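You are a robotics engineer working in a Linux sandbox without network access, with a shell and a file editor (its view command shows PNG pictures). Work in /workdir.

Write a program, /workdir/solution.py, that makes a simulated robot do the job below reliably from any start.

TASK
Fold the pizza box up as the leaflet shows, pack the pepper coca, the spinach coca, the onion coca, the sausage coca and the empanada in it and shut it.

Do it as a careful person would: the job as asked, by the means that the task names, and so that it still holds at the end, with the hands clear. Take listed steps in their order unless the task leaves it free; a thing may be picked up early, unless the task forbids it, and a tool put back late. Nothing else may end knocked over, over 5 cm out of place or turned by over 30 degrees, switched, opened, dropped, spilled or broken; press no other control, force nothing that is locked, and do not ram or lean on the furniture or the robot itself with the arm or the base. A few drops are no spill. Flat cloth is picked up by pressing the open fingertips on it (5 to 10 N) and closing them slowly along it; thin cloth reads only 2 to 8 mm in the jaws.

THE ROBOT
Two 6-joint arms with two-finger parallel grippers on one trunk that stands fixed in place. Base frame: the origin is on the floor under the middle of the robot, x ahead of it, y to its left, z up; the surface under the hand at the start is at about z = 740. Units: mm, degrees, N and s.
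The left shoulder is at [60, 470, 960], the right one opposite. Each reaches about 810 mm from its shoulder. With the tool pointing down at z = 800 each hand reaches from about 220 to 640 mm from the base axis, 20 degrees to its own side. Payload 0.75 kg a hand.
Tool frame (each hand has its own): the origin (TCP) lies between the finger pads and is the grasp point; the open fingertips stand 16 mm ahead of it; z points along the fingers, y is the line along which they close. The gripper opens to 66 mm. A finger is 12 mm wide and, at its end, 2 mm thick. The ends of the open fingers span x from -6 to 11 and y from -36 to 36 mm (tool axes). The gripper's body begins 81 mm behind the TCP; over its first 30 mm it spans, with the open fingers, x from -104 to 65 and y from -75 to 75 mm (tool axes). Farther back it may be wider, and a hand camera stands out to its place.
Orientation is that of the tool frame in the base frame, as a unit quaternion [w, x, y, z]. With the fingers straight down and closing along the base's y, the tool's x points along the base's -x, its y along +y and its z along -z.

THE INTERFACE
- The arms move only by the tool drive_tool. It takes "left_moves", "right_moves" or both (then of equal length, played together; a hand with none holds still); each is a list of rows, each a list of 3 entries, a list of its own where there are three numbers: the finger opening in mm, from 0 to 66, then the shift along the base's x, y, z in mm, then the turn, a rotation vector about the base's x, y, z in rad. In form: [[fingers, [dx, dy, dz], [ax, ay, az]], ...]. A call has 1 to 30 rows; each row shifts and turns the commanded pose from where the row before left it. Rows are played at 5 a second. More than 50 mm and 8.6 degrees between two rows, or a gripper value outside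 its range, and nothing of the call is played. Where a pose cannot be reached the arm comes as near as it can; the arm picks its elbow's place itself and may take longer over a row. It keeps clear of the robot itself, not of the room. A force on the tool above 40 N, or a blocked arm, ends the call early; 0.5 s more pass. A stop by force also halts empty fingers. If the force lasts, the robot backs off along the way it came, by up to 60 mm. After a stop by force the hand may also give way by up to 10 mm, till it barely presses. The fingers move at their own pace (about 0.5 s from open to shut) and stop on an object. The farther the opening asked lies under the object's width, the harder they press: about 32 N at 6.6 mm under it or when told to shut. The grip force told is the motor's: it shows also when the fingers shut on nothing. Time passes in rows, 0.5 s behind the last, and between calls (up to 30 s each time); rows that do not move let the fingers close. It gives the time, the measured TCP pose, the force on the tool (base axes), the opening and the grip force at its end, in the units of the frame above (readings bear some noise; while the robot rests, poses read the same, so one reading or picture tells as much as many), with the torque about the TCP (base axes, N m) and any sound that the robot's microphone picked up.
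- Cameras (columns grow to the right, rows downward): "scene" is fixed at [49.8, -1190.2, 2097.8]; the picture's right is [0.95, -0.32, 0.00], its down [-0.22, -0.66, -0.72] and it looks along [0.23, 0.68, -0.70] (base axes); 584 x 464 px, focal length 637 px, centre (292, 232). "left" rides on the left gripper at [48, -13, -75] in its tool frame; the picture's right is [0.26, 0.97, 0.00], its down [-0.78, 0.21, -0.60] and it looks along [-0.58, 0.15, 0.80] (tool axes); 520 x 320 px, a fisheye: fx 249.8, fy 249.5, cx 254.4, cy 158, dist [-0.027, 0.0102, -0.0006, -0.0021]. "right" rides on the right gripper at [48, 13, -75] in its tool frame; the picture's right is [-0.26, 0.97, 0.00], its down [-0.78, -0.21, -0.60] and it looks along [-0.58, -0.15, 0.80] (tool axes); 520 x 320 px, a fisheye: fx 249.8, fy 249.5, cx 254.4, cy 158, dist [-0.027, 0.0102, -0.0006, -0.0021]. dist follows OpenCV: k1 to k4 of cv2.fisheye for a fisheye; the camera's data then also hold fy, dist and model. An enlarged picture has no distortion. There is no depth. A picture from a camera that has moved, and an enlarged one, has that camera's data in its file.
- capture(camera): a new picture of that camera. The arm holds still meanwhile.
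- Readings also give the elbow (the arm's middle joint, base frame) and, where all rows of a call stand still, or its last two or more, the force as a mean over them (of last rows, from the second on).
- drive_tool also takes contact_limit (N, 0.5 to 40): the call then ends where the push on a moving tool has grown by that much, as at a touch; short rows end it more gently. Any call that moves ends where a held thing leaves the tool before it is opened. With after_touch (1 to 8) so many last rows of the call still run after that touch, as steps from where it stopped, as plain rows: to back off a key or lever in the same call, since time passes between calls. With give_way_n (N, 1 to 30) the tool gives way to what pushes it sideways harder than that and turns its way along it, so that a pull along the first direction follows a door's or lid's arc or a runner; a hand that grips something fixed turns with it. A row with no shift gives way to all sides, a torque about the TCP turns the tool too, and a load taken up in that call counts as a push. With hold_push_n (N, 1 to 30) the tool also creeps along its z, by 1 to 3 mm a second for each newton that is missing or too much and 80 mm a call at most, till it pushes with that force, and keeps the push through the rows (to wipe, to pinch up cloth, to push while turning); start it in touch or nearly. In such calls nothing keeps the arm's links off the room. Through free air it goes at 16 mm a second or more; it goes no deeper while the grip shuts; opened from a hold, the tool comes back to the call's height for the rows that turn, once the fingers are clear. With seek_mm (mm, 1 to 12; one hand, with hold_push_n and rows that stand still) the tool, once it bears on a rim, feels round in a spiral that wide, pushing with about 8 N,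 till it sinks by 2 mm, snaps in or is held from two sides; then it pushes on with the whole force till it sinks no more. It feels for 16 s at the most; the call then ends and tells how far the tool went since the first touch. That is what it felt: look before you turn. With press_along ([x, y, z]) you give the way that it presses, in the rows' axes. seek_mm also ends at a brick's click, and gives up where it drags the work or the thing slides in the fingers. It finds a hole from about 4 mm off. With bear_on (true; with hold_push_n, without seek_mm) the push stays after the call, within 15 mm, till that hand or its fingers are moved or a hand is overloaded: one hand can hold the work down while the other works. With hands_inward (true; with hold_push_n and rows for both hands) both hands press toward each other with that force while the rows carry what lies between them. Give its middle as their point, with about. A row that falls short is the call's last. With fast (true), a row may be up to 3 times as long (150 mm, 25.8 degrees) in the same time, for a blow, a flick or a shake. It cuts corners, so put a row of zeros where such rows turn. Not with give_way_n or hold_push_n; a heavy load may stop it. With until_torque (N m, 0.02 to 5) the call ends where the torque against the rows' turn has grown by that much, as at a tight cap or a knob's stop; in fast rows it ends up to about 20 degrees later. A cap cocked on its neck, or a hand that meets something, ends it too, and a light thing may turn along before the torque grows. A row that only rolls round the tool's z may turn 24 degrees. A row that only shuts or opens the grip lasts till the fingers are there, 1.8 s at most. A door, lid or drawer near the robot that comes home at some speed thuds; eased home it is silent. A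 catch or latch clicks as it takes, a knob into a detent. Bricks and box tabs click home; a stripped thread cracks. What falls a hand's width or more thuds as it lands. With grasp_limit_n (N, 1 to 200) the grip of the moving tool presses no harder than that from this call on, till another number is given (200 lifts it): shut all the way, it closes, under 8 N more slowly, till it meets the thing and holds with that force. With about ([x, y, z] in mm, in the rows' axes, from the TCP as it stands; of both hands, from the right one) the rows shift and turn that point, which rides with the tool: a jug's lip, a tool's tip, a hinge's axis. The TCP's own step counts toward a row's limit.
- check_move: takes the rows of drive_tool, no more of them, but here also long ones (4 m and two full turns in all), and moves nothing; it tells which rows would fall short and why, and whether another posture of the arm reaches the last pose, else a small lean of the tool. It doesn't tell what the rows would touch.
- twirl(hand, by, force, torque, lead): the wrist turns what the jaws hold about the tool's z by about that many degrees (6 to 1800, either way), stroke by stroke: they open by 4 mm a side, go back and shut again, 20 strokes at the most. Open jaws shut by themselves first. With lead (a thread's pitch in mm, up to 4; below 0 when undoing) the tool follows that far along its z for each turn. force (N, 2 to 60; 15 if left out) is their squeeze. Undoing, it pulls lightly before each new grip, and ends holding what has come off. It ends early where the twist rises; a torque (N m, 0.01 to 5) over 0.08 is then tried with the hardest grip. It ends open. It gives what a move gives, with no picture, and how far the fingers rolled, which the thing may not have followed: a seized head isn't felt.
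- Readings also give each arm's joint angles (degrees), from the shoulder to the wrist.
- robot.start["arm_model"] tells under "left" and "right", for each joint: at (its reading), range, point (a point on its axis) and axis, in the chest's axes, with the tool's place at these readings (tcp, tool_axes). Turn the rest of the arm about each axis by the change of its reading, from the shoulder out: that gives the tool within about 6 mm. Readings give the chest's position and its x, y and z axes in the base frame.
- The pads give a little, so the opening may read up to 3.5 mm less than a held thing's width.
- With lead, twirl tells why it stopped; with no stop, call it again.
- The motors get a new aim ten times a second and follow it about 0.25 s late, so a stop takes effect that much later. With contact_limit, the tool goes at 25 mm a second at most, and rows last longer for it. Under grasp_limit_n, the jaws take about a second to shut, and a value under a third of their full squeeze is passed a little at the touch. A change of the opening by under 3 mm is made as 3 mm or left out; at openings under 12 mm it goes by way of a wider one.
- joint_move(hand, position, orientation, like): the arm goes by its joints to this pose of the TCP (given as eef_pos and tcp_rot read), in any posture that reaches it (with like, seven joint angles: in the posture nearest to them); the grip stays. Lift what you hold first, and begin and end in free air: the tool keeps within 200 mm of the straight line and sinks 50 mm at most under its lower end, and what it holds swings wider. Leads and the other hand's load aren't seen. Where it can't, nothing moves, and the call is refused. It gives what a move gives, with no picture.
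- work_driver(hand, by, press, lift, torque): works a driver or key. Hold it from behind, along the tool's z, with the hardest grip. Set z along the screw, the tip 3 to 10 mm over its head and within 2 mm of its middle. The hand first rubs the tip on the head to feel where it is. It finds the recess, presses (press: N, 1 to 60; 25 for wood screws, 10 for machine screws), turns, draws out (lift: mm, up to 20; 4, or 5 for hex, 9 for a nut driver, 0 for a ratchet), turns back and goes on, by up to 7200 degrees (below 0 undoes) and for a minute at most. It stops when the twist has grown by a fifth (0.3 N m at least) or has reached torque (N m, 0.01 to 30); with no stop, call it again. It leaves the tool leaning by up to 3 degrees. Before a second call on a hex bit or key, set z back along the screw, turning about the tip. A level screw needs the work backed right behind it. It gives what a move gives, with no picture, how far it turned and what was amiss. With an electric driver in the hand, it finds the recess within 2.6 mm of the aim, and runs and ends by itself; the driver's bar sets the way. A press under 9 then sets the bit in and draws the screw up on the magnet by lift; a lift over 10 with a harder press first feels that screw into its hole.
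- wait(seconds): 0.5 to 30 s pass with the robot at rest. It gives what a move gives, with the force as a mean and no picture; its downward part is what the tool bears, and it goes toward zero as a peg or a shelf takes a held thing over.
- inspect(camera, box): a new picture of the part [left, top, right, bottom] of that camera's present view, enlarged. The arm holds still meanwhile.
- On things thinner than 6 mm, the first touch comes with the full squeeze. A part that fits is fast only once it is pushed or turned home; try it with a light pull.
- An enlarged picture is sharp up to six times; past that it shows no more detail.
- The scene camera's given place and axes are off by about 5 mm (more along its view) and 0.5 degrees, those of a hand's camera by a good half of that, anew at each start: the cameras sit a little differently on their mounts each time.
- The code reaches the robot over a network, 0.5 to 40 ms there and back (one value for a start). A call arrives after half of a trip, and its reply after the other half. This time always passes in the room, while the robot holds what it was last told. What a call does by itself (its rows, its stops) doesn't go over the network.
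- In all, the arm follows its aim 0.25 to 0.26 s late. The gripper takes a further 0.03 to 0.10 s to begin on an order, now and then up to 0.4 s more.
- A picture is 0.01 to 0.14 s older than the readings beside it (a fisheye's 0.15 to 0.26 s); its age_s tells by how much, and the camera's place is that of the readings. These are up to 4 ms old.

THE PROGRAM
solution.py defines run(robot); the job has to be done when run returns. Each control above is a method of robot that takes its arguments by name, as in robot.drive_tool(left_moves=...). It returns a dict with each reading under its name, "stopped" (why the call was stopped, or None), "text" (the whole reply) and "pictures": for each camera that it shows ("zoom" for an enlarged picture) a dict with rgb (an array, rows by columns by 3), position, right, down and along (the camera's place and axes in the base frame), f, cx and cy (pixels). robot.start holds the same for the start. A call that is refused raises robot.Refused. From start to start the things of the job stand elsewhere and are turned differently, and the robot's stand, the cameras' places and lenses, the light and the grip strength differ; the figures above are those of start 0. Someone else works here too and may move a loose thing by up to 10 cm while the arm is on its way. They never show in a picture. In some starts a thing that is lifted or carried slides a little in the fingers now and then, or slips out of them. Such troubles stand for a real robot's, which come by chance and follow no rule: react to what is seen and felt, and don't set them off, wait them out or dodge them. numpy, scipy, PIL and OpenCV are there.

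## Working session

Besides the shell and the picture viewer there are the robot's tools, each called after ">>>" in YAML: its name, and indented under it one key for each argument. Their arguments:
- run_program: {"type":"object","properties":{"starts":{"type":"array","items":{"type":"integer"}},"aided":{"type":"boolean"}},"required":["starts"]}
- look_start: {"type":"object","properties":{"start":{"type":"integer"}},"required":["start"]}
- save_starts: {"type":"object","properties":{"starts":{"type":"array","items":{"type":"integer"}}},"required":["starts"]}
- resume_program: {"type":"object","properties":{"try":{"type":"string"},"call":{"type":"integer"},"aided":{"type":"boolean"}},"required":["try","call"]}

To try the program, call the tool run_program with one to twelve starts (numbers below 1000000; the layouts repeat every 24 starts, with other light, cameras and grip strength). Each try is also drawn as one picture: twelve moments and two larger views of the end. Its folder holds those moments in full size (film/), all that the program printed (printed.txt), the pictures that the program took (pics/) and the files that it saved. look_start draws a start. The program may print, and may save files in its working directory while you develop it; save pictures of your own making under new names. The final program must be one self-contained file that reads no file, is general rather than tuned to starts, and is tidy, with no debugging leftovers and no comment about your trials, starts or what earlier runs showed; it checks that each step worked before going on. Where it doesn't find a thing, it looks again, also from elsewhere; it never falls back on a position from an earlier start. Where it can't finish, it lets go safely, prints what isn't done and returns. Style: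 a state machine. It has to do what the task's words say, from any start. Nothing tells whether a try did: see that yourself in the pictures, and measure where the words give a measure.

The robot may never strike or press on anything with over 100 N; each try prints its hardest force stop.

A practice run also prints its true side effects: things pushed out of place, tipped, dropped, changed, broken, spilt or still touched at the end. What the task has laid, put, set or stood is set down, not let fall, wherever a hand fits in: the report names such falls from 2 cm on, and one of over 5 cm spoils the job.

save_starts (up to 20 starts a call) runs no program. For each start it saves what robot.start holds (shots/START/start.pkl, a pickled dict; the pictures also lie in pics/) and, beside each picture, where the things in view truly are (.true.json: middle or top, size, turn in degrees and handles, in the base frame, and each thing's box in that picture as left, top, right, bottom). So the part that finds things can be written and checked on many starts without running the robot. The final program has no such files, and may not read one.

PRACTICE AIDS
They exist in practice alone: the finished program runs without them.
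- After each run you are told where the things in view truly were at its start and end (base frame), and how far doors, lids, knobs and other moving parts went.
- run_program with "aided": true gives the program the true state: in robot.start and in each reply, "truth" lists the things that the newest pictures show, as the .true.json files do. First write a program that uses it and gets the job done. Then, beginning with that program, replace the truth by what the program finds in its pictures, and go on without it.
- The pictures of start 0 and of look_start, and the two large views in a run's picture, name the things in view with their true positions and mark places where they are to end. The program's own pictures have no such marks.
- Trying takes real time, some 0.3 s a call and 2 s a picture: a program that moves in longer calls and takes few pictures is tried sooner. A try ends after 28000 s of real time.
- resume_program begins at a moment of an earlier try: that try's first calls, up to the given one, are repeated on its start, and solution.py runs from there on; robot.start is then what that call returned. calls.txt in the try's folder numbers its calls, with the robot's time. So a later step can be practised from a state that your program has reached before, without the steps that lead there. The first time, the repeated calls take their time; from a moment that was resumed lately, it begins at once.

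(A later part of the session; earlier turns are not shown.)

```bash
cd /workdir; cat b.sh; cat dev/lib2.py
```

```text
cd /workdir; cat dev/lib2.py dev/geom.py dev/model.py dev/fold.py dev/plan.py dev/drag.py dev/tray.py dev/ear.py dev/front.py dev/lid.py "$@" > solution.py
import numpy as np, cv2
from scipy.spatial.transform import Rotation as Rot
from scipy import ndimage as ndi
np.set_printoptions(precision=1, suppress=True, linewidth=200)
def rv(v): return cv2.Rodrigues(np.asarray(v,float))[0]
def logR(R): return Rot.from_matrix(R).as_rotvec()
def unit(v): v=np.asarray(v,float); return v/(np.linalg.norm(v)+1e-12)
def rad(a): return np.radians(a)
X,Y,Z=np.eye(3); DOWN=np.diag([-1.,1,-1])
def frame(z,y):
    z=unit(z); y=np.asarray(y,float); y=unit(y-z*(y@z)); return np.c_[np.cross(y,z),y,z]
def lean(d,a): return unit(d)*np.sin(rad(a))-Z*np.cos(rad(a))
SH={'left':np.array([60,470,960.]),'right':np.array([60,-470,960.])}
def other(h): return 'left' if h=='right' else 'right'
def outward(h,P): d=np.array(P)-SH[h]; d[2]=0; return unit(d)
def natural(h,P,a):
    d=outward(h,P); return frame(lean(d,a),np.cross(Z,d))
def tipto(P,R,y=0.,x=2.5): return np.asarray(P,float)-R@np.array([x,y,16.])
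FRIC=rad(np.array([.1,.68,.3,.2,.28,.2])); STIFF=np.degrees(np.array([.9,5,4,.2,1.3,.18]))*1000
def diff(a,b): return np.r_[a[0]-b[0],logR(a[1]@b[1].T)]
def plus(a,d): return a[0]+d[:3],rv(d[3:])@a[1]
def mul(a,b): return a[0]+a[1]@b[0],a[1]@b[1]
def inv(a): return -a[1].T@a[0],a[1].T
class Kin:
    def __init__(s,m,chest=(0,0,960.)):
        k=[0,1,3,4,5,6]
        s.at=np.array(m['at'])[k]; s.rng=np.array(m['range'])[k]; s.pt=np.array(m['point'])[k]+chest
        s.ax=np.array([unit(m['axis'][i]) for i in k]); s.p0=np.array(m['tcp'])+chest
        u,_,vt=np.linalg.svd(np.array(m['tool_axes']).T); s.R0=u@vt
        s.sh=np.array([60,470*np.sign(s.pt[0][1]),960.]); s.sign=np.ones(6); J=s.fk(np.zeros(6))[2][3:]; s.sign=np.sign(J[1]+J[2])
    def fk(s,q):
        R=np.eye(3); t=np.zeros(3); P=[];A=[]
        for i in range(6):
            P.append(R@s.pt[i]+t); A.append(R@s.ax[i])
            Ri=rv(s.ax[i]*rad(q[i]-s.at[i]))
            t=t+R@(s.pt[i]-Ri@s.pt[i]); R=R@Ri
        p=R@s.p0+t; A=np.array(A)
        return p,R@s.R0,np.r_[np.cross(A,p-np.array(P)).T,A.T]
    def solve(s,p,R,q0=None):
        "joint angles for a pose, and how far the wrist is beyond reach"
        w=p-199.7*R[:,2]-s.sh; r=np.hypot(w[0],w[1]); c=(r*r+w[2]**2-305.86**2-9e4)/(600*305.86); d=np.arccos(np.clip(c,-1,1))
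        yaw=np.arctan2(w[1],w[0]); up=np.arctan2(r,w[2])-np.arctan2(300*np.sin(d),305.86+300*np.cos(d))
        M=(rv(Z*yaw)@rv(Y*(up+d))).T@R; a,b,e=np.arctan2(M[1,2],M[0,2]),np.arccos(np.clip(M[2,2],-1,1)),np.arctan2(M[2,1],-M[2,0])
        q=np.degrees([yaw,up-.1961,d+.1961,a,b,e])*s.sign
        if q0 is not None:
            Q=np.array([q,q*[1,1,1,1,-1,1]+[0,0,0,180,0,180]]); Q=q0+(Q-q0+180)%360-180; q=Q[abs(Q-q0).sum(1).argmin()]
        return q,max(0,np.hypot(r,w[2])-605.8)
    def ik(s,p,R,q0,it=0):
        q,e=s.solve(p,R,np.array(q0,float)); return q,e+np.maximum(np.maximum(s.rng[:,0]-q,q-s.rng[:,1]),0).sum()*4,s.fk(q)[2]
    def shift(s,pose,q,dq): return mul(pose,mul(inv(s.fk(q)[:2]),s.fk(q+dq)[:2]))
# ---- cameras
def cam_pose(p):
    u,_,vt=np.linalg.svd(np.c_[p['right'],p['down'],p['along']]); return np.array(p['position'],float),u@vt
def project(p,X):
    if p.get('model')=='fisheye':
        r=np.hypot(X[...,0],X[...,1])+1e-9; t=np.arctan2(r,X[...,2]); k=p['dist']; t2=t*t
        s=t*(1+t2*(k[0]+t2*(k[1]+t2*(k[2]+t2*k[3]))))/r
        return np.stack([p['f']*X[...,0]*s+p['cx'],p['fy']*X[...,1]*s+p['cy']],-1)-0.5
    z=np.maximum(X[...,2],1e-3)
    return np.stack([p['f']*X[...,0]/z+p['cx'],p['f']*X[...,1]/z+p['cy']],-1)-0.5
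def rays(p,px):
    px=np.asarray(px,float)+0.5; x=(px[...,0]-p['cx'])/p['f']; y=(px[...,1]-p['cy'])/p.get('fy',p['f'])
    if p.get('model')=='fisheye':
        d=np.hypot(x,y)+1e-9; t=d.copy(); k=p['dist']
        for _ in range(8): t2=t*t; t=d/(1+t2*(k[0]+t2*(k[1]+t2*(k[2]+t2*k[3]))))
        return np.stack([x/d*np.sin(t),y/d*np.sin(t),np.cos(t)],-1)
    v=np.stack([x,y,np.ones_like(x)],-1); return v/np.linalg.norm(v,axis=-1,keepdims=True)
def sample(im,px): return ndi.map_coordinates(im,[px[...,1],px[...,0]],order=1,mode='nearest')
HALF=[(0,-199.8),(38.5,-199.8),(38.5,-202.4),(71.5,-202.4),(71.5,-199.8),(95,-199.8),(98,-149.2),(98,-142.7),(104.5,-142.7),(104.5,-146.8),(141,-146.8),(150.9,-127),(150.9,-88.2),(152.7,-88.2),(152.7,88.2),(150.9,88.2),(150.9,127),(141,146.8),(104.5,146.8),(104.5,142.7),(97,142.7),(97,149),(108,152),(116,159),(124,169),(132,182),(139,196),(139,292.5),(97,308),(97,315.6),(92,315.6),(80,357.6),(0,357.6)]
def outline(): h=np.array(HALF,float); return np.r_[h,h[-2:0:-1]*[-1,1]]
def sdf(poly,res=0.5,ext=(-260,260,-320,480)):
    W=int((ext[1]-ext[0])/res); H=int((ext[3]-ext[2])/res); m=np.zeros((H*2,W*2),np.uint8)
    cv2.fillPoly(m,[np.round(((poly-[ext[0],ext[2]])/res*2-.5)*16).astype(np.int32)],255,shift=4)
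    d=(cv2.distanceTransform(255-m,cv2.DIST_L2,5)-cv2.distanceTransform(m,cv2.DIST_L2,5))*res/2+res/4
    d=cv2.resize(d,(W,H),interpolation=cv2.INTER_AREA); gy,gx=np.gradient(cv2.GaussianBlur(d,(0,0),1),res)
    return lambda P:[sample(a,(P[:,:2]-[ext[0],ext[2]])/res-.5) for a in (d,gx,gy)]
def card_edges(rgb):
    im=cv2.GaussianBlur(rgb.astype(np.float32),(0,0),0.8)+4; B=im[...,2]; red=np.log(im[...,0]/B)
    gx=cv2.Sobel(B,cv2.CV_32F,1,0)/8; gy=cv2.Sobel(B,cv2.CV_32F,0,1)/8; m=np.hypot(gx,gy)
    ys,xs=np.nonzero((m>4)&(m>0.07*B)); P=np.c_[xs,ys].astype(float); n=-np.c_[gx[ys,xs],gy[ys,xs]]/m[ys,xs,None]
    at=lambda a,t: sample(a,P+n*t)
    a,b,c=at(m,-1),at(m,0),at(m,1); ok=(b>=a)&(b>c); P,n,a,b,c=P[ok],n[ok],a[ok],b[ok],c[ok]
    P+=n*(0.5*(a-c)/(a-2*b+c))[:,None]
    ok=(at(red,6)-at(red,-3)>0.35)&(at(B,-3)>1.5*at(B,5))&(at(red,-3)<0.35)&(at(B,-3)>45)
    return P[ok],n[ok]
def finger_lines(w):
    "points on the fingertips' silhouettes, a step along each line, and a point inside the finger"
    A=np.array([7.7,w/2,16]); B=np.array([-2.6,w/2,16]); P=[];T=[]
    for a,b,n in ((A+Y,A+Y+np.array([.2,.46,-1])*18,8),(A,B,6),(B,B+np.array([-.32,.09,-1])*25,8)):
        for t in np.linspace(.2,.85,n): P.append(a+(b-a)*t); T.append(unit(b-a))
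    P=np.array(P); T=np.array(T); I=np.tile([2.5,w/2+2,6],(len(P),1)); m=[1,-1,1]
    return np.r_[P,P*m],np.r_[T,T*m],np.r_[I,I*m]
class Est:
    "joint offsets (deg) and camera mount (mm, deg) of each arm, and the box's place (mm, deg)"
    def __init__(s):
        s.x=np.zeros(27); s.P=np.diag(np.array(([1.2,1,1,2.5,2,1.5]+[3]*3+[.3]*3)*2+[300,300,90.])**2); s.f=sdf(outline())
    def o(s,h): return 0 if h=='left' else 12
    def box(s,x=None): x=s.x if x is None else x; return np.array([x[24],x[25],740.]),rv(Z*rad(x[26]))
    def loosen(s,mm,deg): s.P[24:,24:]+=np.diag([mm,mm,deg])**2
    def setbox(s,b,mm,deg): s.x[24:]=b; s.P[24:]=0; s.P[:,24:]=0; s.loosen(mm,deg)
    def mount(s,a,p,x):
        m=mul(inv(a.read()),cam_pose(p)); d=x[s.o(a.h)+6:][:6]; return plus(m,np.r_[d[:3],rad(d[3:])])
    def cam(s,a,p,x=None):
        x=s.x if x is None else x
        return mul(inv(s.box(x)),mul(a.kin.shift(a.read(),a.q(),x[s.o(a.h):][:6]),s.mount(a,p,x)))
    def jac(s,f,idx):
        c=f(s.x); G=np.zeros((6,len(s.x)))
        for i in idx: x=s.x.copy(); x[i]+=.05; G[:,i]=diff(f(x),c)/.05
        return c,G
    def update(s,G,N,d,H):
        "d, H: the posterior mean of a pose offset and the measurement's information"
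        S=G@s.P@G.T+N; K=s.P@G.T@np.linalg.inv(S); s.x=s.x+K@d
        s.P=s.P-K@(S-np.linalg.inv(np.linalg.inv(S)+H))@K.T
    def fingers(s,a,p):
        o=s.o(a.h); c0,G=s.jac(lambda x:s.mount(a,p,x),range(o+6,o+12)); N=np.diag([.25]*3+[.001]*3)**2; L=np.linalg.inv(G@s.P@G.T+N)
        P,T,I=finger_lines(a.g.r[a.h+'_width']); im=cv2.GaussianBlur(p['rgb'].astype(np.float32).max(2),(0,0),.7); d=np.zeros(6)
        def at(d):
            c=plus(c0,d); px=project(p,(P-c[0])@c[1]); t=project(p,(P+T-c[0])@c[1])-px; n=np.c_[t[:,1],-t[:,0]]; n/=np.linalg.norm(n,axis=1)[:,None]
            return px,n*np.sign(((px-project(p,(I-c[0])@c[1]))*n).sum(1))[:,None]
        if s.P[o+6,o+6]>2:
            best=-1e9; sh=np.stack(np.meshgrid(np.arange(-26,27),np.arange(-26,27)),-1).reshape(-1,1,2); lg=np.log(im+10)
            for dr in (-7.5,-5,-2.5,0,2.5,5,7.5):
                e=np.r_[c0[1][:,2]*dr,0,0,0]; px,n=at(e); sc=np.clip(sample(lg,px+sh+n*1.5)-sample(lg,px+sh-n*1.5),-.5,.6).sum(1)
                if sc.max()>best: best=sc.max(); k=sh[sc.argmax(),0]; d=e-np.r_[c0[1][:,:2]@k*(105-dr)/p['f'],0,0,0]
        for r in (4,3,2,2):
            px,n=at(d); ts=np.arange(-r-1,r+1.1,.5); prof=sample(im,px[:,None]+n[:,None]*ts[:,None]); gr=prof[:,2:]-prof[:,:-2]
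            k=gr[:,1:-1].argmax(1)+1; i=np.arange(len(px)); u,v,w=gr[i,k-1],gr[i,k],gr[i,k+1]; e=ts[k+1]+np.clip(.25*(u-w)/np.minimum(u-2*v+w,-1e-6),-.5,.5)
            J=np.stack([((at(d+h)[0]-px)*n).sum(1)/h.sum() for h in np.diag([.1]*3+[.001]*3)],1); W=(v>10)/(1+(e/(r/3))**2)**2/.6**2
            H=J.T@(J*W[:,None]); d=d+np.linalg.solve(H+L,J.T@(W*e)-L@d)
        good=((v>10)&(abs(e)<1)).sum()
        if good>24: s.update(G,N,d,H)
        return good
    def blank(s,a,p,keep=None):
        o=s.o(a.h); c0,G=s.jac(lambda x:s.cam(a,p,x),[*range(o,o+12),24,25,26]); N=np.diag([.5]*3+[.002]*3)**2; L=np.linalg.inv(G@s.P@G.T+N)
        P,n=card_edges(p['rgb']); r1=rays(p,P); r2=rays(p,P+n); d=np.zeros(6)
        for sc in (20,12,8,5,3,2,1.5,1,1):
            for _ in range(3):
                c,R=plus(c0,d); w=r1@R.T; wz=np.minimum(w[:,2],-1e-3); t=(3-c[2])/wz; Q=c+w*t[:,None]
                w2=r2@R.T; M=(c+w2*((3-c[2])/np.minimum(w2[:,2],-1e-3))[:,None]-Q)[:,:2]
                e,gx,gy=s.f(Q); g=np.c_[gx,gy]; dot=(M*g).sum(1); g3=np.c_[g,-(g*w[:,:2]).sum(1)/wz]
                J=np.c_[g3,np.cross(w*t[:,None],g3)]; sig=np.maximum(abs(dot),t/p['f']); ok=(dot>0.3*np.linalg.norm(M,axis=1))&(wz<-0.15)
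                if keep: ok&=keep(Q)
                r=e/sig; W=ok/(1+(r/sc)**2)**2/sig**2/(5*max(1,sc)); H=J.T@(J*W[:,None]); d-=np.linalg.solve(H+L,J.T@(W*e)+L@d)
        inl=(ok&(abs(r)<1.5)).sum()
        if inl>100: s.update(G,N,d,H)
        return inl,len(P),d
# ---- motion
class Arm:
    frozen=None
    def __init__(s,g,h,model):
        s.g=g; s.h=h; s.kin=Kin(model); s.cmd=s.read(); s.des=s.read(); s.lag=np.zeros(6); s.bias=np.zeros(6); s.force=np.zeros(3)
        w=g.r[h+'_width']; s.w=66. if w>60 else (0. if w<2 else w)
    def read(s):
        r=s.g.r; q=r[s.h+'_tcp_rot']; return np.array(r[s.h+'_eef_pos'],float), Rot.from_quat([q[1],q[2],q[3],q[0]]).as_matrix()
    def dq(s): return s.g.e.x[s.g.e.o(s.h):][:6]
    def pose(s): return s.kin.shift(s.read(),s.q(),s.dq())
    def q(s): return np.array(s.g.r[s.h+'_joint angles'])[[0,1,3,4,5,6]]
    def F(s): return np.array(s.g.r[s.h+'_contact_force'])
    def plan(s,way,step,turn):
        "way: tuples (p,R,w,force) of the true tool pose; returns list of (row,state)"
        dq=s.dq(); q,_,J=s.kin.ik(*s.des,s.q()); des=s.kin.shift(s.des,q,dq); q=q+dq
        cmd=s.cmd; lag=s.lag.copy(); w=s.w; F=s.force; out=[]
        for wp in way:
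            wp=list(wp)+[None]*(4-len(wp))
            tgt=(des[0] if wp[0] is None else np.array(wp[0],float), des[1] if wp[1] is None else wp[1]); w=w if wp[2] is None else wp[2]
            F1=F if wp[3] is None else np.array(wp[3],float)
            d=diff(tgt,des); n=max(1,int(np.ceil(max(np.linalg.norm(d[:3])/step,np.degrees(np.linalg.norm(d[3:]))/turn,np.linalg.norm(F1-F)/5)-1e-6)))
            for i in range(1,n+1):
                x=plus(des,d*i/n); q1,_,J=s.kin.ik(*x,q,8); Fi=F+(F1-F)*i/n
                lag=np.clip(lag+(q1-q)/0.06,-1,1) if s.frozen is None else s.frozen; q=q1; x=s.kin.shift(x,q,-dq)
                tau=J.T@np.r_[Fi,np.cross(x[1][:,2]*16,Fi)]
                c=plus(x,s.bias+J@(FRIC*lag+tau/STIFF)); dd=diff(c,cmd)
                m=int(np.ceil(max(np.linalg.norm(dd[:3])/49,np.degrees(np.linalg.norm(dd[3:]))/8.5,1e-6)))
                for k in range(m):
                    cmd=plus(cmd,dd/m); out.append(([float(w),(dd[:3]/m).tolist(),(dd[3:]/m).tolist()],(cmd,x,lag,w,Fi)))
            des=tgt; F=F1
        return out
    def push(s):
        J=s.kin.fk(s.q())[2]; return s.F()+np.linalg.solve(J.T,STIFF*FRIC*s.lag)[:3]
    def freeze(s,p0,p1):
        "fix the friction feed-forward for a move in contact"
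        q0=s.kin.ik(*p0[:2],s.q())[0]; s.frozen=np.clip((s.kin.ik(*p1[:2],q0)[0]-q0)/1.,-1,1)*.85
    def route(s,p,R,w=None,over=0):
        "waypoints to a pose that turn the joints the way their ranges allow"
        p0,R0=s.aim(); q0=s.kin.solve(p0,R0,s.q())[0]; q1=s.kin.solve(p,R)[0]; n=int(abs(q1-q0).max()/20)+1; z=max(p0[2],p[2],over); way=[(np.r_[p0[:2],z],None,w)] if z>p0[2]+3 else []
        return way+[(np.r_[(p0+(p-p0)*k/n)[:2],z],s.kin.fk(q0+(q1-q0)*k/n)[1],w) for k in range(1,n+1)]+[(p,R,w)]
    def aim(s): return s.kin.shift(s.des,s.q(),s.dq())
    def miss(s): r=s.read(); return s.des[0]-r[0]+(s.des[1]-r[1])[:,2]*16
    def needed(s,n=3,gain=.8,cap=14):
        "the push that would make up for what the fingertip lags behind its aim (n=2: level only)"
        J=s.kin.fk(s.q())[2]; J=J[:3]+np.cross(J[3:].T,s.read()[1][:,2]*16).T; C=(J/STIFF)@J.T; F=s.force.copy()
        F[:n]+=gain*np.linalg.solve(C[:n,:n]+.15*np.eye(n),s.miss()[:n]); F[:n]*=min(1,cap/max(np.linalg.norm(F[:n]),1e-6)); return F
    def learn(s):
        m=s.read(); J=s.kin.fk(s.q())[2]
        s.bias=diff(s.cmd,m)-J@(FRIC*s.lag); s.des=m
        if np.linalg.norm(s.bias[3:])>rad(6): print('resync',s.h,s.bias[:3],np.degrees(s.bias[3:])); s.bias=np.zeros(6); s.cmd=plus(m,J@(FRIC*s.lag))
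LOG=[]; PICS=[]; MARKS={}; RESUME=None
def done():
    import pickle; pickle.dump((LOG,PICS),open('log.pkl','wb')); pickle.dump(MARKS,open('marks.pkl','wb')); print(' '*1600)
class Abort(Exception): pass
HOME=np.array([392,15,178.])
def run(robot):
    try: main(Rig(robot),robot)
    except Abort: pass
    finally: done()
class Rig:
    strict=True; mute=()
    def __init__(s,robot):
        s.robot=robot; s.r=robot.start; s.T={}; s.n=0; s.note(s.r); s.e=Est()
        s.m={}; s.skip=None
        if s.r.get('time',0)>0.5:
            import pickle; MARKS.update(pickle.load(open(f'/workdir/runs/{RESUME[0]}/marks.pkl','rb'))); k=MARKS[RESUME[1]]; s.skip=RESUME[1]
            s.model,s.scene,s.n,s.e.x,s.e.P,s.m,s.r=k['g']; s.T={**k['T'],**s.T}; s.box()
        else: s.model=s.r['arm_model']; s.scene=s.r['pictures']['scene']
        s.a={h:Arm(s,h,s.model[h]) for h in SH}; s.L=s.a['left']; s.R=s.a['right']
        if s.skip:
            for h in SH: s.a[h].__dict__.update(k[h])
    def stages(s,*L):
        import copy
        for name,f in L:
            if s.skip:
                if s.skip==name: s.skip=None
                continue
            f(); s.ang('== '+name)
            MARKS[name]=copy.deepcopy({'g':(s.model,s.scene,s.n,s.e.x,s.e.P,s.m,{k:v for k,v in s.r.items() if k!='pictures'}),'T':s.T,**{h:{k:v for k,v in s.a[h].__dict__.items() if k not in('g','kin')} for h in SH}})
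    def note(s,r):
        if 'left_eef_pos' in r: s.r=r
        for t in r.get('truth',[]) or []: s.T[t['name'].replace('pizza box ','')]=t
        s.fresh={t['name'].replace('pizza box ','') for t in r.get('truth',[]) or []}
        return r
    def go(s,left=None,right=None,step=30,turn=6,free=False,late=False,**kw):
        pl={h:s.a[h].plan(w,step,turn) for h,w in (('left',left),('right',right)) if w}
        for h,v in pl.items():
            if late: v.append(([v[-1][0][0],[0,0,0],[0,0,0]],v[-1][1])); ws=[s.a[h].w]+[x[0][0] for x in v]; v[:]=[([float(w),*x[0][1:]],x[1][:3]+(w,x[1][4])) for x,w in zip(v,ws)]
        n=max(map(len,pl.values()))
        for h,v in pl.items(): v+=[([v[-1][0][0],[0,0,0],[0,0,0]],v[-1][1])]*(n-len(v))
        i=0; again=0
        while i<n:
            r=s.note(s.robot.drive_tool(**{h+'_moves':[x[0] for x in v[i:i+30]] for h,v in pl.items()},**kw)); s.n+=1
            bad=False
            snd=[l for l in r['text'].split('\n') if 'sound' in l or 'click' in l or 'heard' in l]
            if snd: print('SOUND',s.n,snd)
            if r['stopped'] and 'held thing left' in r['stopped'] and again<3:
                again+=1; i+=int(r['stopped'].split('row ')[1].split()[0])-1; m=1
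                for h,v in pl.items(): dd=diff(v[i][1][0],s.a[h].read()); m=max(m,int(np.ceil(max(np.linalg.norm(dd[:3])/49,np.degrees(np.linalg.norm(dd[3:]))/8.5))))
                for h,v in pl.items(): dd=diff(v[i][1][0],s.a[h].read())/m; v[i:i+1]=[([v[i][0][0],dd[:3].tolist(),dd[3:].tolist()],v[i][1])]*m
                n+=m-1; print('(left tool)'); continue
            for h,v in pl.items():
                a=s.a[h]; a.cmd,a.des,a.lag,a.w,a.force=v[i:i+30][-1][1]
                short=[r[k] for k in r if k.startswith(h+' hand out')]
                if short: print('!! short',s.n,h,short[0][-60:]); d=diff(a.cmd,a.des); a.des=a.read(); a.cmd=plus(a.des,d)
                if r['stopped']: a.cmd=a.read(); a.des=plus(a.cmd,-a.bias); a.lag=np.zeros(6); a.force=np.zeros(3); a.frozen=None; bad=True; print('!!',s.n,h,r['stopped'][11:70])
            LOG.append(({k:v for k,v in r.items() if k not in('pictures',)},{h:(s.a[h].cmd,s.a[h].des,s.a[h].lag,s.a[h].force) for h in SH}))
            if bad and s.strict: raise Abort()
            if bad: return False
            i+=30
        s.err={h:diff(s.a[h].read(),s.a[h].des) for h in pl}
        if free:
            for h in pl: s.a[h].learn()
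        return True
    def fly(s,h,p,R,w=None,over=0): return s.mv(h,*s.a[h].route(p,R,w,over),free=True,step=45,turn=8)
    def mv(s,h,*way,**kw): return s.go(**{h:list(way)},**kw)
    def ang(s,tag=''):
        short=lambda n:''.join(w[0] for w in n.split()).upper()
        b=s.T['pizza box']
        print(s.n,tag,'box',*map(int,b['centre']),int(b['yaw']),b['tilt'] or '',' '.join(f"{short(n)}={t['now']:.0f}" for n,t in s.T.items() if 'now' in t and abs(t['now'])>1.4 and n in s.fresh and not any(k in n for k in s.mute)))
    def cap(s,cam):
        s.n+=1; p=s.note(s.robot.capture(camera=cam))['pictures'][cam]; PICS.append((cam,p,{k:v for k,v in s.r.items() if k not in('pictures','truth')},dict(s.T),s.e.x.copy())); return p
    def look(s,h,keep=None,say=False):
        p=s.cap(h); a=s.a[h]; k=s.e.fingers(a,p) if a.w>30 else 0; n,m,d=s.e.blank(a,p,keep); s.box()
        if say: print(s.n,'look',h,k,n,m,d[:3],np.degrees(d[3:]))
    def zoom(s,p,size=300):
        c=s.scene; X=np.array(p)-c['position']; z=X@c['along']; x=c['f']*(X@c['right'])/z+c['cx']; y=c['f']*(X@c['down'])/z+c['cy']; r=c['f']*size/z/2
        s.n+=1
        return s.note(s.robot.inspect(camera='scene',box=[int(max(0,x-r)),int(max(0,y-r*.8)),int(min(584,x+r)),int(min(464,y+r*.8))]))['pictures']['zoom']
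    def truebox(s):
        b=s.T['pizza box']; s.e.setbox([*b['centre'][:2],b['yaw']],.5,.3); s.box()
    def box(s): s.C,s.B=s.e.box(); s.U,s.V=s.B[:,0],s.B[:,1]
    def W(s,u,v,z): return s.C+s.B@np.array([u,v,z],float)
    def tip(s,h,side=0):
        p,R=s.a[h].pose(); return s.B.T@(p+R@[2.5,side*s.r[h+'_width']/2,16]-s.C)
    def st(s,h,side=0,tag=''): s.ang(f"{tag} tip{s.tip(h,side)} F{s.B.T@s.a[h].F()}")
    def st2(s,h,tag=''): s.ang(f"{tag} {s.tip(h,1)}{s.tip(h,-1)} w{s.r[h+'_width']:.1f} F{s.B.T@s.a[h].F()}")
PARK={'left':np.array([300,380,960.]),'right':np.array([300,-380,960.])}
def calibrate(g,hands=SH,say=False):
    g.truebox(); g.go(left=[(PARK['left'],DOWN)],right=[(PARK['right'],DOWN)],free=True,step=45)
    for h in hands:
        sg=1 if h=='left' else -1; C=min((g.W(u,v,0) for u in(-40,0,40) for v in range(-100,260,20)),key=lambda P:abs(np.hypot(*(P-SH[h])[:2])-470)+abs(P[0]-380)/3)
        for d,a,roll in (((-20,50,120),0,0),((30,20,110),15,-50),((0,0,90),15,50)):
            P=C+np.array(d)*[1,sg,1]; R=natural(h,P,a)@rv(Z*rad(roll)*sg)
            g.fly(h,P,R,66); g.mv(h,(None,),free=True); g.look(h,say=say)
        g.fly(h,PARK[h],DOWN)
        if say: print(g.e.x[g.e.o(h):][:12],g.e.x[24:])
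def settle(g,h,p,R,w=None,n=2,step=10):
    for _ in range(n): g.mv(h,(p,R,w),step=step,free=True)
def press(g,h,P,R,y=0,force=10,w=None,hover=60):
    T=tipto(P,R,y)
    g.mv(h,(T+Z*hover,R,w),(T+Z*25,),free=True); g.mv(h,(T+Z*6,),step=8,free=True)
    g.mv(h,(T-Z*1,),(None,None,None,-Z*force),step=4)
def release(g,h,up=80):
    a=g.a[h]; g.mv(h,(None,None,None,[0,0,0]),(a.aim()[0]+Z*up,),free=True)
def chisel(d,a,D405):
    R=frame(lean(d,a),d)
    if R[:,0]@D405>0: R=frame(lean(d,a),-np.asarray(d))
    return R,-np.sign(R[2,1])
```

```bash
cd /workdir/dev; for f in geom model fold plan drag tray ear; do echo "### $f"; cat $f.py; done
```

```text
### geom
from scipy.spatial import cKDTree
def _box(x,y,z,s=12):
    ax=[np.linspace(a,b,max(2,int((b-a)/s)+2)) for a,b in (x,y,z)]
    G=np.stack(np.meshgrid(*ax),-1).reshape(-1,3)
    m=np.zeros(len(G),bool)
    for i,(a,b) in enumerate((x,y,z)): m|=(G[:,i]==a)|(G[:,i]==b)
    return G[m]
def fingers(w):
    P=[]
    for sg in (1,-1):
        for d in np.linspace(0,97,14):
            t=min(d,60); xa,xb=-4-t*.36,8+t*.36; yi=w/2+max(0,d-25)*.1; yo=w/2+2+t*.37
            for x in np.linspace(xa,xb,3 if d<30 else 5): P+=[[x,sg*yi,16-d],[x,sg*yo,16-d]]
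    return np.array(P)
BODY={h:np.r_[_box((-22,22),(-75,75),(-111,-81)),_box((-33,33),(-30,30),(-111,-81)),_box((36,62),(s*13-12,s*13+12),(-88,-63)),_box((-104,-40),(-21,21),(-150,-95)),_box((-35,28),(-22,22),(-215,-111))] for h,s in (('left',-1),('right',1))}
def armcloud(h,kin,q,w):
    p,R,J=kin.fk(q); P=np.r_[fingers(w),BODY[h]]@R.T+p
    Rr=np.eye(3); t=np.zeros(3)
    for i in range(2):
        Ri=rv(kin.ax[i]*rad(q[i]-kin.at[i])); t=t+Rr@(kin.pt[i]-Ri@kin.pt[i]); Rr=Rr@Ri
    el=Rr@kin.pt[2]+t; wr=p-R[:,2]*200; d=unit(wr-el); a=unit(np.cross(d,Z)); b=np.cross(a,d)
    ring=np.array([a*np.cos(t)+b*np.sin(t) for t in np.arange(8)*np.pi/4])*32
    return np.r_[P,(np.linspace(el,wr+d*15,14)[:,None]+ring).reshape(-1,3)]
def platform_gap(P):
    return np.sqrt(np.maximum(P[:,0]-170,0)**2+np.maximum(np.maximum(P[:,2]-833,770-P[:,2]),0)**2).min()
def gap(A,B): return cKDTree(A).query(B)[0].min()
### model
def _mirror(P): return [(-u,v) for u,v in P[::-1]]
def _both(P): return P+_mirror(P)
_EAR=[(104.5,88.2),(150.9,88.2),(150.9,127),(141,146.8),(104.5,146.8)]
_WING=[(97,149),(108,152),(116,159),(124,169),(132,182),(139,196),(139,292.5),(97,308)]
PANELS={'base':(None,None,None,_both([(101.5,-91.5),(101.5,91.5)])),
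 'front wall':('base',(0,-91.5),(0,-1),_both([(102,-142.7),(102,-91.5)])),
 'wall top':('front wall',(0,-142.7),(0,-1),_both([(98,-149.2),(98,-142.7)])),
 'inner wall':('wall top',(0,-149.2),(0,-1),_both([(95,-199.8),(98,-149.2)])),
 'back wall':('base',(0,91.5),(0,1),_both([(102,91.5),(102,142.7)])),
 'lid':('back wall',(0,142.7),(0,1),_both([(97,142.7),(97,315.6)])),
 'lid flap':('lid',(0,315.6),(0,1),_both([(92,315.6),(80,357.6)]))}
for _n,_s in (('right',1),('left',-1)):
    _m=lambda P:P if _s>0 else _mirror(P)
    PANELS[_n+' side']=('base',(_s*101.5,0),(_s,0),_m([(101.5,-88.2),(152.7,-88.2),(152.7,88.2),(101.5,88.2)]))
    PANELS[_n+' back ear']=(_n+' side',(_s*127,88.2),(0,1),_m(_EAR))
    PANELS[_n+' front ear']=(_n+' side',(_s*127,-88.2),(0,-1),_m([(u,-v) for u,v in _EAR[::-1]]))
    PANELS[_n+' lid wing']=('lid',(_s*97,230),(_s,0),_m(_WING))
def panel(A,name):
    "the pose that takes the flat blank's middle plane to this panel's, in the box's frame"
    parent,at,out,_=PANELS[name]
    if parent is None: return Z*1.5,np.eye(3)
    P=np.array([*at,0.]); R=rv(np.cross([*out,0.],Z)*rad(A.get(name,0))); return mul(panel(A,parent),(P-R@P,R))
def _fill(poly,step=6):
    P=np.array(poly,np.float32); G=np.stack(np.meshgrid(*[np.arange(a,b,step) for a,b in zip(P.min(0),P.max(0))]),-1).reshape(-1,2)
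    G=[p for p in G if cv2.pointPolygonTest(P,(float(p[0]),float(p[1])),False)>0]+[q for a,b in zip(P,np.roll(P,1,0)) for q in np.linspace(a,b,int(np.linalg.norm(a-b)/3)+2)]
    return np.c_[np.array(G),np.zeros(len(G))]
FILL={n:_fill(p[3]) for n,p in PANELS.items()}
def card_cloud(b,A,skip=()):
    T={n:mul(b,panel(A,n)) for n in PANELS if n not in skip}; return np.concatenate([FILL[n]@R.T+p for n,(p,R) in T.items()])
def angles(g): return {n:t['now'] for n,t in g.T.items() if 'now' in t}
def on(b,A,name,uv,d,flip,w=0,k=0,z=0):
    "the tool's pose that holds a panel by its faces, fingertips at uv, pointing along d (flat blank's axes)"
    R=frame(np.r_[d,0.] if len(d)==2 else d,Z*flip); return mul(b,mul(panel(A,name),(tipto([*uv,z],R,k*flip*w/2),R)))
def hand_cloud(h,T,w): return np.r_[fingers(w),BODY[h]]@T[1].T+T[0]
### fold
FAKE=False; QUIET=True
def bite_path(L,d,a0,tmax,goal):
    "(tilt, opening, squeeze, flap angle) with one fingertip anchored d inside the crease"
    A=np.array([-d,1.5]); e=lambda a:np.array([np.cos(rad(a)),np.sin(rad(a))])
    edge=lambda a:L*e(a)+1.5*e(a-90)-A
    hc=max(edge(a0)[1],-2.4); out=[]; a=a0; t=0
    while a0<36 and t<tmax:
        a+=2; D=edge(a); t=np.degrees(np.arctan2(D[1],D[0])-np.arcsin(hc/np.linalg.norm(D)))
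        out.append((t,D@e(t)-.09*max(hc,0),4,a))
    if a0>=36 or a-t>40:
        while a<min(goal,tmax+84):
            a+=2; D=edge(a); t=t if a0<36 else min(tmax,tmax*(a-a0)/max(104-a0,20)); out.append((t,min(66,D@e(t)-.09*(D@e(t+90))),1.5,a))
        if d>.74*L:
            r=(A+out[-1][1]*e(t))@e(a)
            while a<goal:
                a+=2; D=r*e(a)+1.5*e(a-90)-A; t=np.degrees(np.arctan2(D[1],D[0]))
                if edge(a)@e(t)-.09*(edge(a)@e(t+90))*-1<1: break
                out.append((t,np.linalg.norm(D),1.5,a))
    return out
def thin(path,dt=4,dw=3.2):
    out=[path[0]]
    for p in path[1:-1]:
        if abs(p[0]-out[-1][0])>=dt or abs(p[1]-out[-1][1])>=dw: out.append(p)
    return out+[path[-1]]
def bear(g,h,want,most=33,side=0):
    "press down until the arm reads about this force"
    a=g.a[h]; N=-a.force[2]
    for k in range(3):
        F=a.F(); e=np.sqrt(max(want**2-F[:2]@F[:2],100))-F[2]; N1=np.clip(N+.8*e,8,most)
        if abs(N1-N)<2 or FAKE: break
        N=N1; g.mv(h,(None,None,None,-Z*N+side))
    return N
class Fold:
    def __init__(s,g,h,hinge,out,L,name,lean0=0):
        s.g=g; s.h=h; s.a=g.a[h]; s.hinge=hinge; s.out=np.array(out,float); s.L=L; s.name=name; s.lean0=lean0; s.skew=6 if lean0 else 0; s.frame()
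    def frame(s):
        g=s.g; s.o=g.B@s.out; s.ax=np.cross(s.o,Z); s.H=g.W(*s.hinge,0); d=outward(s.h,s.H)
        z=lean(s.ax*np.sign(s.ax@d),s.lean0); s.R0=frame(z,s.o)
        if s.R0[:,0]@-d<0: s.R0=frame(z,-s.o)
        s.so=np.sign(s.R0[:,1]@s.o); k=-1 if s.R0[2,0]>0 else 1; s.xc=2.5+5*k*min(1,s.lean0/3)
        s.R0=rv(-Z*rad(s.skew)*np.sign(np.cross(Z,s.R0[:,0]*k)@s.o))@s.R0
    def R(s,t): return rv(s.ax*rad(t))@s.R0
    def at(s,I,t,w,sq=0,F=None): return tipto(I,s.R(t),-s.so*w/2,s.xc),s.R(t),max(w-sq,0),F
    def angle(s): T=s.g.T; return T[s.name]['now']+(T['wall top']['now'] if s.name=='inner wall' else 0)
    def W(s): return s.g.r[s.h+'_width']
    def tips(s): p,R=s.a.pose(); return [p+R@[s.xc,k*s.so*s.W()/2,16] for k in(-1,1)]
    def say(s,tag):
        if not FAKE: s.txt+=f" |{tag} {s.angle():.0f} {s.W():.0f} {s.g.r[s.h+'_grip_force']:.0f} {np.linalg.norm(s.a.F()):.0f}"
    def land(s,d,t0,hov,first):
        g,h=s.g,s.h; s.frame(); s.txt=f'd{d:.0f}'
        if first: g.fly(h,*s.at(s.H-s.o*d+Z*70,t0,66)[:3]); g.e.loosen(4,2); g.look(h)
        g.truebox(); s.frame(); I=s.H-s.o*d+Z*3
        g.mv(h,s.at(I+Z*hov,t0,66),free=True); g.mv(h,s.at(I+Z*hov,t0,66),s.at(I+Z*6,t0,66),free=True,step=12)
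        g.mv(h,s.at(I,t0,66),(None,None,None,-Z*12),step=3,grasp_limit_n=200); return I
    def load(s,want,most):
        F=s.a.F(); e=np.sqrt(max(want**2-F[:2]@F[:2],100))-F[2]; s.N=np.clip(s.N+np.clip(.8*e,-8,8),8,most); return -Z*s.N-s.o*2
    def leave(s,I,t,w,a):
        g,h=s.g,s.h; n=max(int((66-w)/6),3); g.mv(h,(None,None,None,-Z*6)); s.a.frozen=None
        d=np.r_[HOME[:2],740]+rv(Z*rad(HOME[2]))@g.B.T@(I-g.C)-I; d*=min(1,14/max(np.linalg.norm(d),1e-6)); I=I+d
        g.mv(h,s.at(I,t,w)[:2]+(None,-Z*6+d/5),*[s.at(I,t+(10-t)*(k/n)**2,w+(66-w)*min(1,k/(n-1))) for k in range(1,n+1)],(None,None,None,[0,0,0]),s.at(I+Z*15,5,66),turn=8,step=15,late=True)
        g.mv(h,s.at(I+Z*(s.L*np.sin(rad(min(90,.63*a)))+10),0,66),free=True)
        if FAKE: return .63*a-10.5
        print(g.n,s.txt,f'r{s.angle():.0f}',*map(int,g.T['pizza box']['centre'][:2]),int(g.T['pizza box']['yaw'])); return s.angle()
    def pry(s,first=False,tmax=38):
        g,h,a=s.g,s.h,s.a; t=-3.3; I=s.land(62.5-s.L,t,14,first); a.freeze(s.at(I,t,62.5),s.at(I,16,62.5)); s.N=20; F=-Z*20-s.o*2
        g.mv(h,s.at(I,t,66,0,F),s.at(I,t,62.5,6,F),(None,),(None,),late=True); g.mv(h,(None,None,None,s.load(31,34)))
        for al in (3,9,14,18,22,26,31,37,44,52):
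            I=np.r_[s.tips()[0][:2],743]; w=s.W(); d=max(w+2-s.L,0); t1=np.degrees(np.arctan2(s.L*np.sin(rad(al))-3,s.L*np.cos(rad(al))+d))+.5
            if t1>tmax+3 or w<s.L-9: break
            t=min(t1,tmax); g.mv(h,s.at(I,t,w,min(11,6+al/3),s.load(31 if al<19 else 27,34)),turn=4); s.say('')
            if al>3 and g.r[h+'_grip_force']<3 and not FAKE: break
        return s.leave(I,t,s.W(),al)
    def bite(s,a0,goal=160,tmax=40,first=False,hold=0):
        g,h=s.g,s.h; d=min(66-s.L*np.cos(rad(a0))-1.5*np.sin(rad(a0))-3.5,s.L+2); t0=-1.5; s.N=16
        I=s.land(d,t0,max(12,s.L*np.sin(rad(a0))+10),first); path=thin(bite_path(s.L,d,a0,tmax,goal))
        g.mv(h,(None,None,None,-Z*16),s.at(I,t0,path[0][1],7 if a0<36 else 1.5,-Z*16-s.o*2),(None,),late=True)
        for k in range(0,len(path),4):
            F=s.load(28,22); part=path[k:k+4]
            g.mv(h,*[s.at(I,t,w,1.5+a/40 if sq<2 else 5 if a-t>36 else 11,F) for t,w,sq,a in part],turn=8,late=part[0][2]<2)
        g.mv(h,(None,),(None,)); s.say(f'{path[-1][3]:.0f}')
        if hold: g.note(g.robot.wait(seconds=hold)); g.n+=1; s.say('held')
        return s.leave(I,*path[-1][:2],path[-1][3])
    def run(s,goal=160,enough=80,most=9,a=0):
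        for k in range(most):
            try: a=s.pry(k==0) if a<8 else s.bite(a,goal,first=k==0)
            except Abort: print(s.txt); s.g.mv(s.h,(None,None,66),(None,),(s.a.aim()[0]+Z*70,s.R(0)),free=True); a=s.angle()
            if a>enough: break
        release(s.g,s.h,50); return a
### plan
HULL=np.array([[x,y,z] for x in(-22,22) for y in(-75,75) for z in(-111,-96,-81)]+[[x,y,z] for x in(-104,-40) for y in(-21,21) for z in(-150,-122,-95)]+[[62,y,z] for y in(-25,25) for z in(-88,-63)],float)
def margin(a,poses,why=False):
    "how comfortably the arm holds these poses, in a row; below 0 it cannot"
    q=None; M=[]
    for p,R,*_ in poses:
        q,e=a.kin.solve(p,R,q); r=q-a.dq(); P=HULL@R.T+p
        gap=np.hypot(np.maximum(P[:,0]-170,0),np.maximum(P[:,2]-833,0)).min()
        M.append([(67-r[1])/5,(r[2]-20)/8,(r[4]-14)/8,(120-r[4])/5,(165-abs(r[3]))/10,(165-abs(r[5]))/10,(gap-8)/6,(P[:,2].min()-752)/6,(1-e)*5 if e>1 else 9])
    M=np.min(M,0)
    return (M.min(),['shoulder','elbow','sing','wrist','roll3','roll5','platform','table','reach'][M.argmin()]) if why else M.min()
def fold_poses(f):
    f.frame(); return [f.at(f.H-f.o*d+Z*3,t,w) for d,t,w in((10,0,66),(10,20,60),(10,40,57),(46,40,35),(46,20,60),(46,0,66))]
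def best_fold(g,mid,out,L,name,span,hands=SH,say=False):
    out=np.array(out,float); al=np.cross(Z,out)[:2]; best=[]
    for h in hands:
        for k in (0,-.5,.5,-1,1):
            for ln in (6,12,18):
                f=Fold(g,h,np.array(mid)+al*k*span,out,L,name,ln); m,w=margin(g.a[h],fold_poses(f),True)
                best.append((min(m,1.2)-ln/40-abs(k)/5,len(best),f,m,w))
    _,_,f,m,w=max(best)
    if say: print(name,f.h,f.hinge,f.lean0,round(m,1),w)
    return f,m
FOLDS={'right side':((101.5,0),X,51.2,65),'left side':((-101.5,0),-X,51.2,65),'right lid wing':((97,245),X,42,35),'left lid wing':((-97,245),-X,42,35),'lid flap':((0,315.6),Y,42,55)}
def fold(g,name,**k):
    mid,out,L,span=FOLDS[name]; return best_fold(g,mid,out,L,name,span,**k)
### drag
def best_press(g,h,spots,boxes,w=0):
    best=[]
    for uv in spots:
        for a in (0,12,24,36):
            P=[np.array([b[0],b[1],743.])+rv(Z*rad(b[2]))@[*uv,0] for b in boxes]; R=natural(h,np.mean(P,0),a)
            m=margin(g.a[h],[(tipto(p,R),R) for p in P]); best.append((min(m,1.5)-a/40-len(best)/100,len(best),uv,R))
    return max(best)[2:]
def drag(g,goal,N=9):
    b0=g.e.x[24:].copy(); goal=np.array(goal,float); goal[2]=b0[2]+(goal[2]-b0[2]+180)%360-180
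    if np.linalg.norm((goal-b0)*[1,1,3])<8: return
    front='left' if g.V[1]<0 else 'right'; S={}
    for h,spots in ((front,[(0,-70),(60,-70),(-60,-70),(0,-120),(60,-120),(-60,-120)]),(other(front),[(0,230),(60,230),(-60,230),(0,290),(60,290),(-60,290)])):
        S[h]=best_press(g,h,spots,(b0,goal))
    def at(h,k,z=0):
        b=b0+(goal-b0)*k; return tipto(np.array([b[0],b[1],743.+z])+rv(Z*rad(b[2]))@[*S[h][0],0],S[h][1])
    both=lambda f,**kw:g.go(**{h:f(h) for h in SH},**kw)
    both(lambda h:[(at(h,0,90),S[h][1],0),(at(h,0,25),)],free=True,step=45,turn=8); both(lambda h:[(at(h,0,6),)],step=10,free=True)
    both(lambda h:[(at(h,0,-1),),(None,None,None,-Z*N)],step=4)
    far=max(np.linalg.norm(at(h,1)-at(h,0)) for h in SH); n=int(far/8)+2
    push=lambda h:unit(at(h,1)-at(h,0))*N*.5*min(1,np.linalg.norm(at(h,1)-at(h,0))/10)-Z*N
    both(lambda h:[(at(h,k/n,-1),None,None,push(h)) for k in range(1,n+1)]+[(None,)]); g.ang('dragged')
    for _ in range(3):
        if max(np.linalg.norm(g.a[h].miss()[:2]) for h in SH)<3: break
        both(lambda h:[(None,None,None,g.a[h].needed(2,.9,12)),(None,)]); g.ang(f'fix {g.L.miss()} {g.R.miss()}')
    both(lambda h:[(None,None,None,-Z*N),(None,None,None,[0,0,0]),(at(h,1,10),),(at(h,1,120),)],free=True,step=40); g.ang('up')
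    if FAKE: g.T['pizza box'].update(centre=[*goal[:2],741],yaw=goal[2])
def park(g,*hands): g.go(**{h:g.a[h].route(PARK[h],DOWN,66) for h in hands},free=True,step=45,turn=8)
### tray
def posture(a,poses):
    return [a.kin.solve(p,R)[0] for p,R,*_ in poses]
def clouds(a,poses): return np.concatenate([armcloud(a.h,a.kin,q,p[2]) for q,p in zip(posture(a,poses),poses)])
def hold(g,h,uv,work,want=20):
    "press the base down, leaning clear of the other hand's poses"
    a=g.a[h]; tree=cKDTree(np.concatenate([clouds(g.a[other(h)],[w]) for w in work])); P=g.W(*uv,3); best=[]; d0=outward(h,P)
    for ln in (0,10,20,30):
        for az in (0,-30,30,-60,60):
            for roll in (0,-45,45):
                d=rv(Z*rad(az))@d0; R=frame(lean(d,ln),np.cross(Z,d))@rv(Z*rad(roll)); way=[(tipto(P+Z*90,R),R,0),(tipto(P,R),R,0)]; m=margin(a,way)
                if m>.2: c=tree.query(clouds(a,way[1:]))[0].min(); best.append((min(m,1)+min(c-30,30)/15-ln/60-abs(roll)/300,len(best),R,(ln,az,roll,float(round(m,1)),round(c))))
    _,_,R,info=max(best); print('hold',info); T=tipto(P,R)
    g.fly(h,T+Z*110,R,0); g.mv(h,(T+Z*25,),free=True,step=45); g.mv(h,(T+Z*6,),step=10,free=True)
    g.mv(h,(T,),(None,None,None,-Z*want),step=4)
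def side_grip(g,su,v,flip,ln=0,deep=24):
    "the tool's pose, in the box's frame, that pinches a side wall from above"
    sg=rad(ang(g,('right' if su>0 else 'left')+' side',85)); up=np.array([su*np.cos(sg),0,np.sin(sg)]); n=np.array([-su*np.sin(sg),0,np.cos(sg)])
    R=frame(-up*np.cos(rad(ln))+Y*np.sin(rad(ln)),n*flip); return tipto(np.array([su*101.5,v,1.5])+up*(51.2-deep),R),R
def boxpose(b,z=0): return np.array([b[0],b[1],740.+z]),rv(Z*rad(b[2]))
def pinch(g,h,T,w=40):
    up=-T[1][:,2]; g.fly(h,T[0]+up*90,T[1],w); g.mv(h,(T[0]+up*35,),free=True); g.mv(h,T,step=12); g.mv(h,(None,None,0),(None,),grasp_limit_n=200)
def unpinch(g,h,w=30):
    p,R=g.a[h].aim(); g.mv(h,(None,None,None,[0,0,0]),(None,None,w),(None,),(p-R[:,2]*80,),free=True)
def carry(g,goal):
    g.truebox(); b0=g.e.x[24:].copy(); goal=np.array(goal,float); goal[2]=b0[2]+(goal[2]-b0[2]+180)%360-180; best=[]
    for h in SH:
        for su in(1,-1):
            for flip in(1,-1):
                T=side_grip(g,su,40,flip); best.append((margin(g.a[h],[mul(boxpose(b),T) for b in(b0,goal)]),len(best),h,T))
    m,_,h,T=max(best); pinch(g,h,mul(boxpose(b0),T)); g.mv(h,mul(boxpose(b0,3),T),mul(boxpose(goal,3),T),mul(boxpose(goal),T),step=12,turn=3); g.ang(f'carried {h} {m:.1f} {g.a[h].miss()}'); unpinch(g,h); park(g,h)
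### ear
def turned(pose,P,ax,a): R=rv(unit(ax)*rad(a)); return P+R@(pose[0]-P),R@pose[1]
def ang(g,name,fake=0): return fake if FAKE else g.T[name]['now']
def ear_name(su,sv): return f"{'right' if su>0 else 'left'} {'back' if sv>0 else 'front'} ear"
def ear_path(g,su,sv,flip,r=43,deep=22):
    sg=rad(ang(g,ear_name(su,sv).split()[0]+' side',85)); up=g.B@[su*np.cos(sg),0,np.sin(sg)]; n=g.B@[-su*np.sin(sg),0,np.cos(sg)]; o=g.V*sv
    P0=g.W(su*101.5,sv*88.2,1.5); R=frame(-up,n*flip); T=(tipto(P0+up*(49.4-deep)+o*r,R),R)
    return lambda e,z=0:turned((T[0]+up*z,R),P0,np.cross(o,n),e)
def ear_plan(g,h,su,sv,e0,goal):
    return max((margin(g.a[h],[ear_path(g,su,sv,f)(e) for e in np.linspace(e0,goal,7)],True),f) for f in(1,-1))
def ear(g,h,su,sv,goal=155,deep=22,hold=0):
    name=ear_name(su,sv); a=g.a[h]; g.truebox(); e0=ang(g,name); m,flip=ear_plan(g,h,su,sv,e0,goal); f=ear_path(g,su,sv,flip,43-(22-deep)/3,deep); txt=f'{name} {m[0]:.1f}{m[1]}'
    g.fly(h,*f(e0,70),30); g.mv(h,f(e0,32),free=True,step=20); g.mv(h,f(e0),step=10); g.mv(h,(None,None,0),(None,),grasp_limit_n=200)
    for e1 in (40,80,115,goal):
        if e1<=e0: continue
        g.mv(h,*[f(e) for e in np.linspace(e0,e1,6)[1:]],turn=8); e0=e1
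        if not FAKE: txt+=f" |{e1} {ang(g,name):.0f} s{ang(g,name.split()[0]+' side'):.0f} w{g.r[h+'_width']:.0f} m{np.linalg.norm(a.miss()):.0f}"
    if hold: g.note(g.robot.wait(seconds=hold)); g.n+=1
    e1=.63*goal-10; g.mv(h,*[f(e) for e in np.linspace(goal,e1,8)[1:]],turn=8); g.mv(h,(None,None,22),(None,),f(e1,70),free=True); g.ang(txt)
def ears(g,h,sv,goal=155,deep=22):
    g.truebox(); work=[(*ear_path(g,su,sv,ear_plan(g,h,su,sv,0,155)[1])(e),30) for su in(1,-1) for e in(0,50,100,150)]
    hold(g,other(h),(0,-sv*140),work,20)
    for su in (1,-1): ear(g,h,su,sv,goal,deep)
    park(g,h); release(g,other(h),100); park(g,other(h))
```

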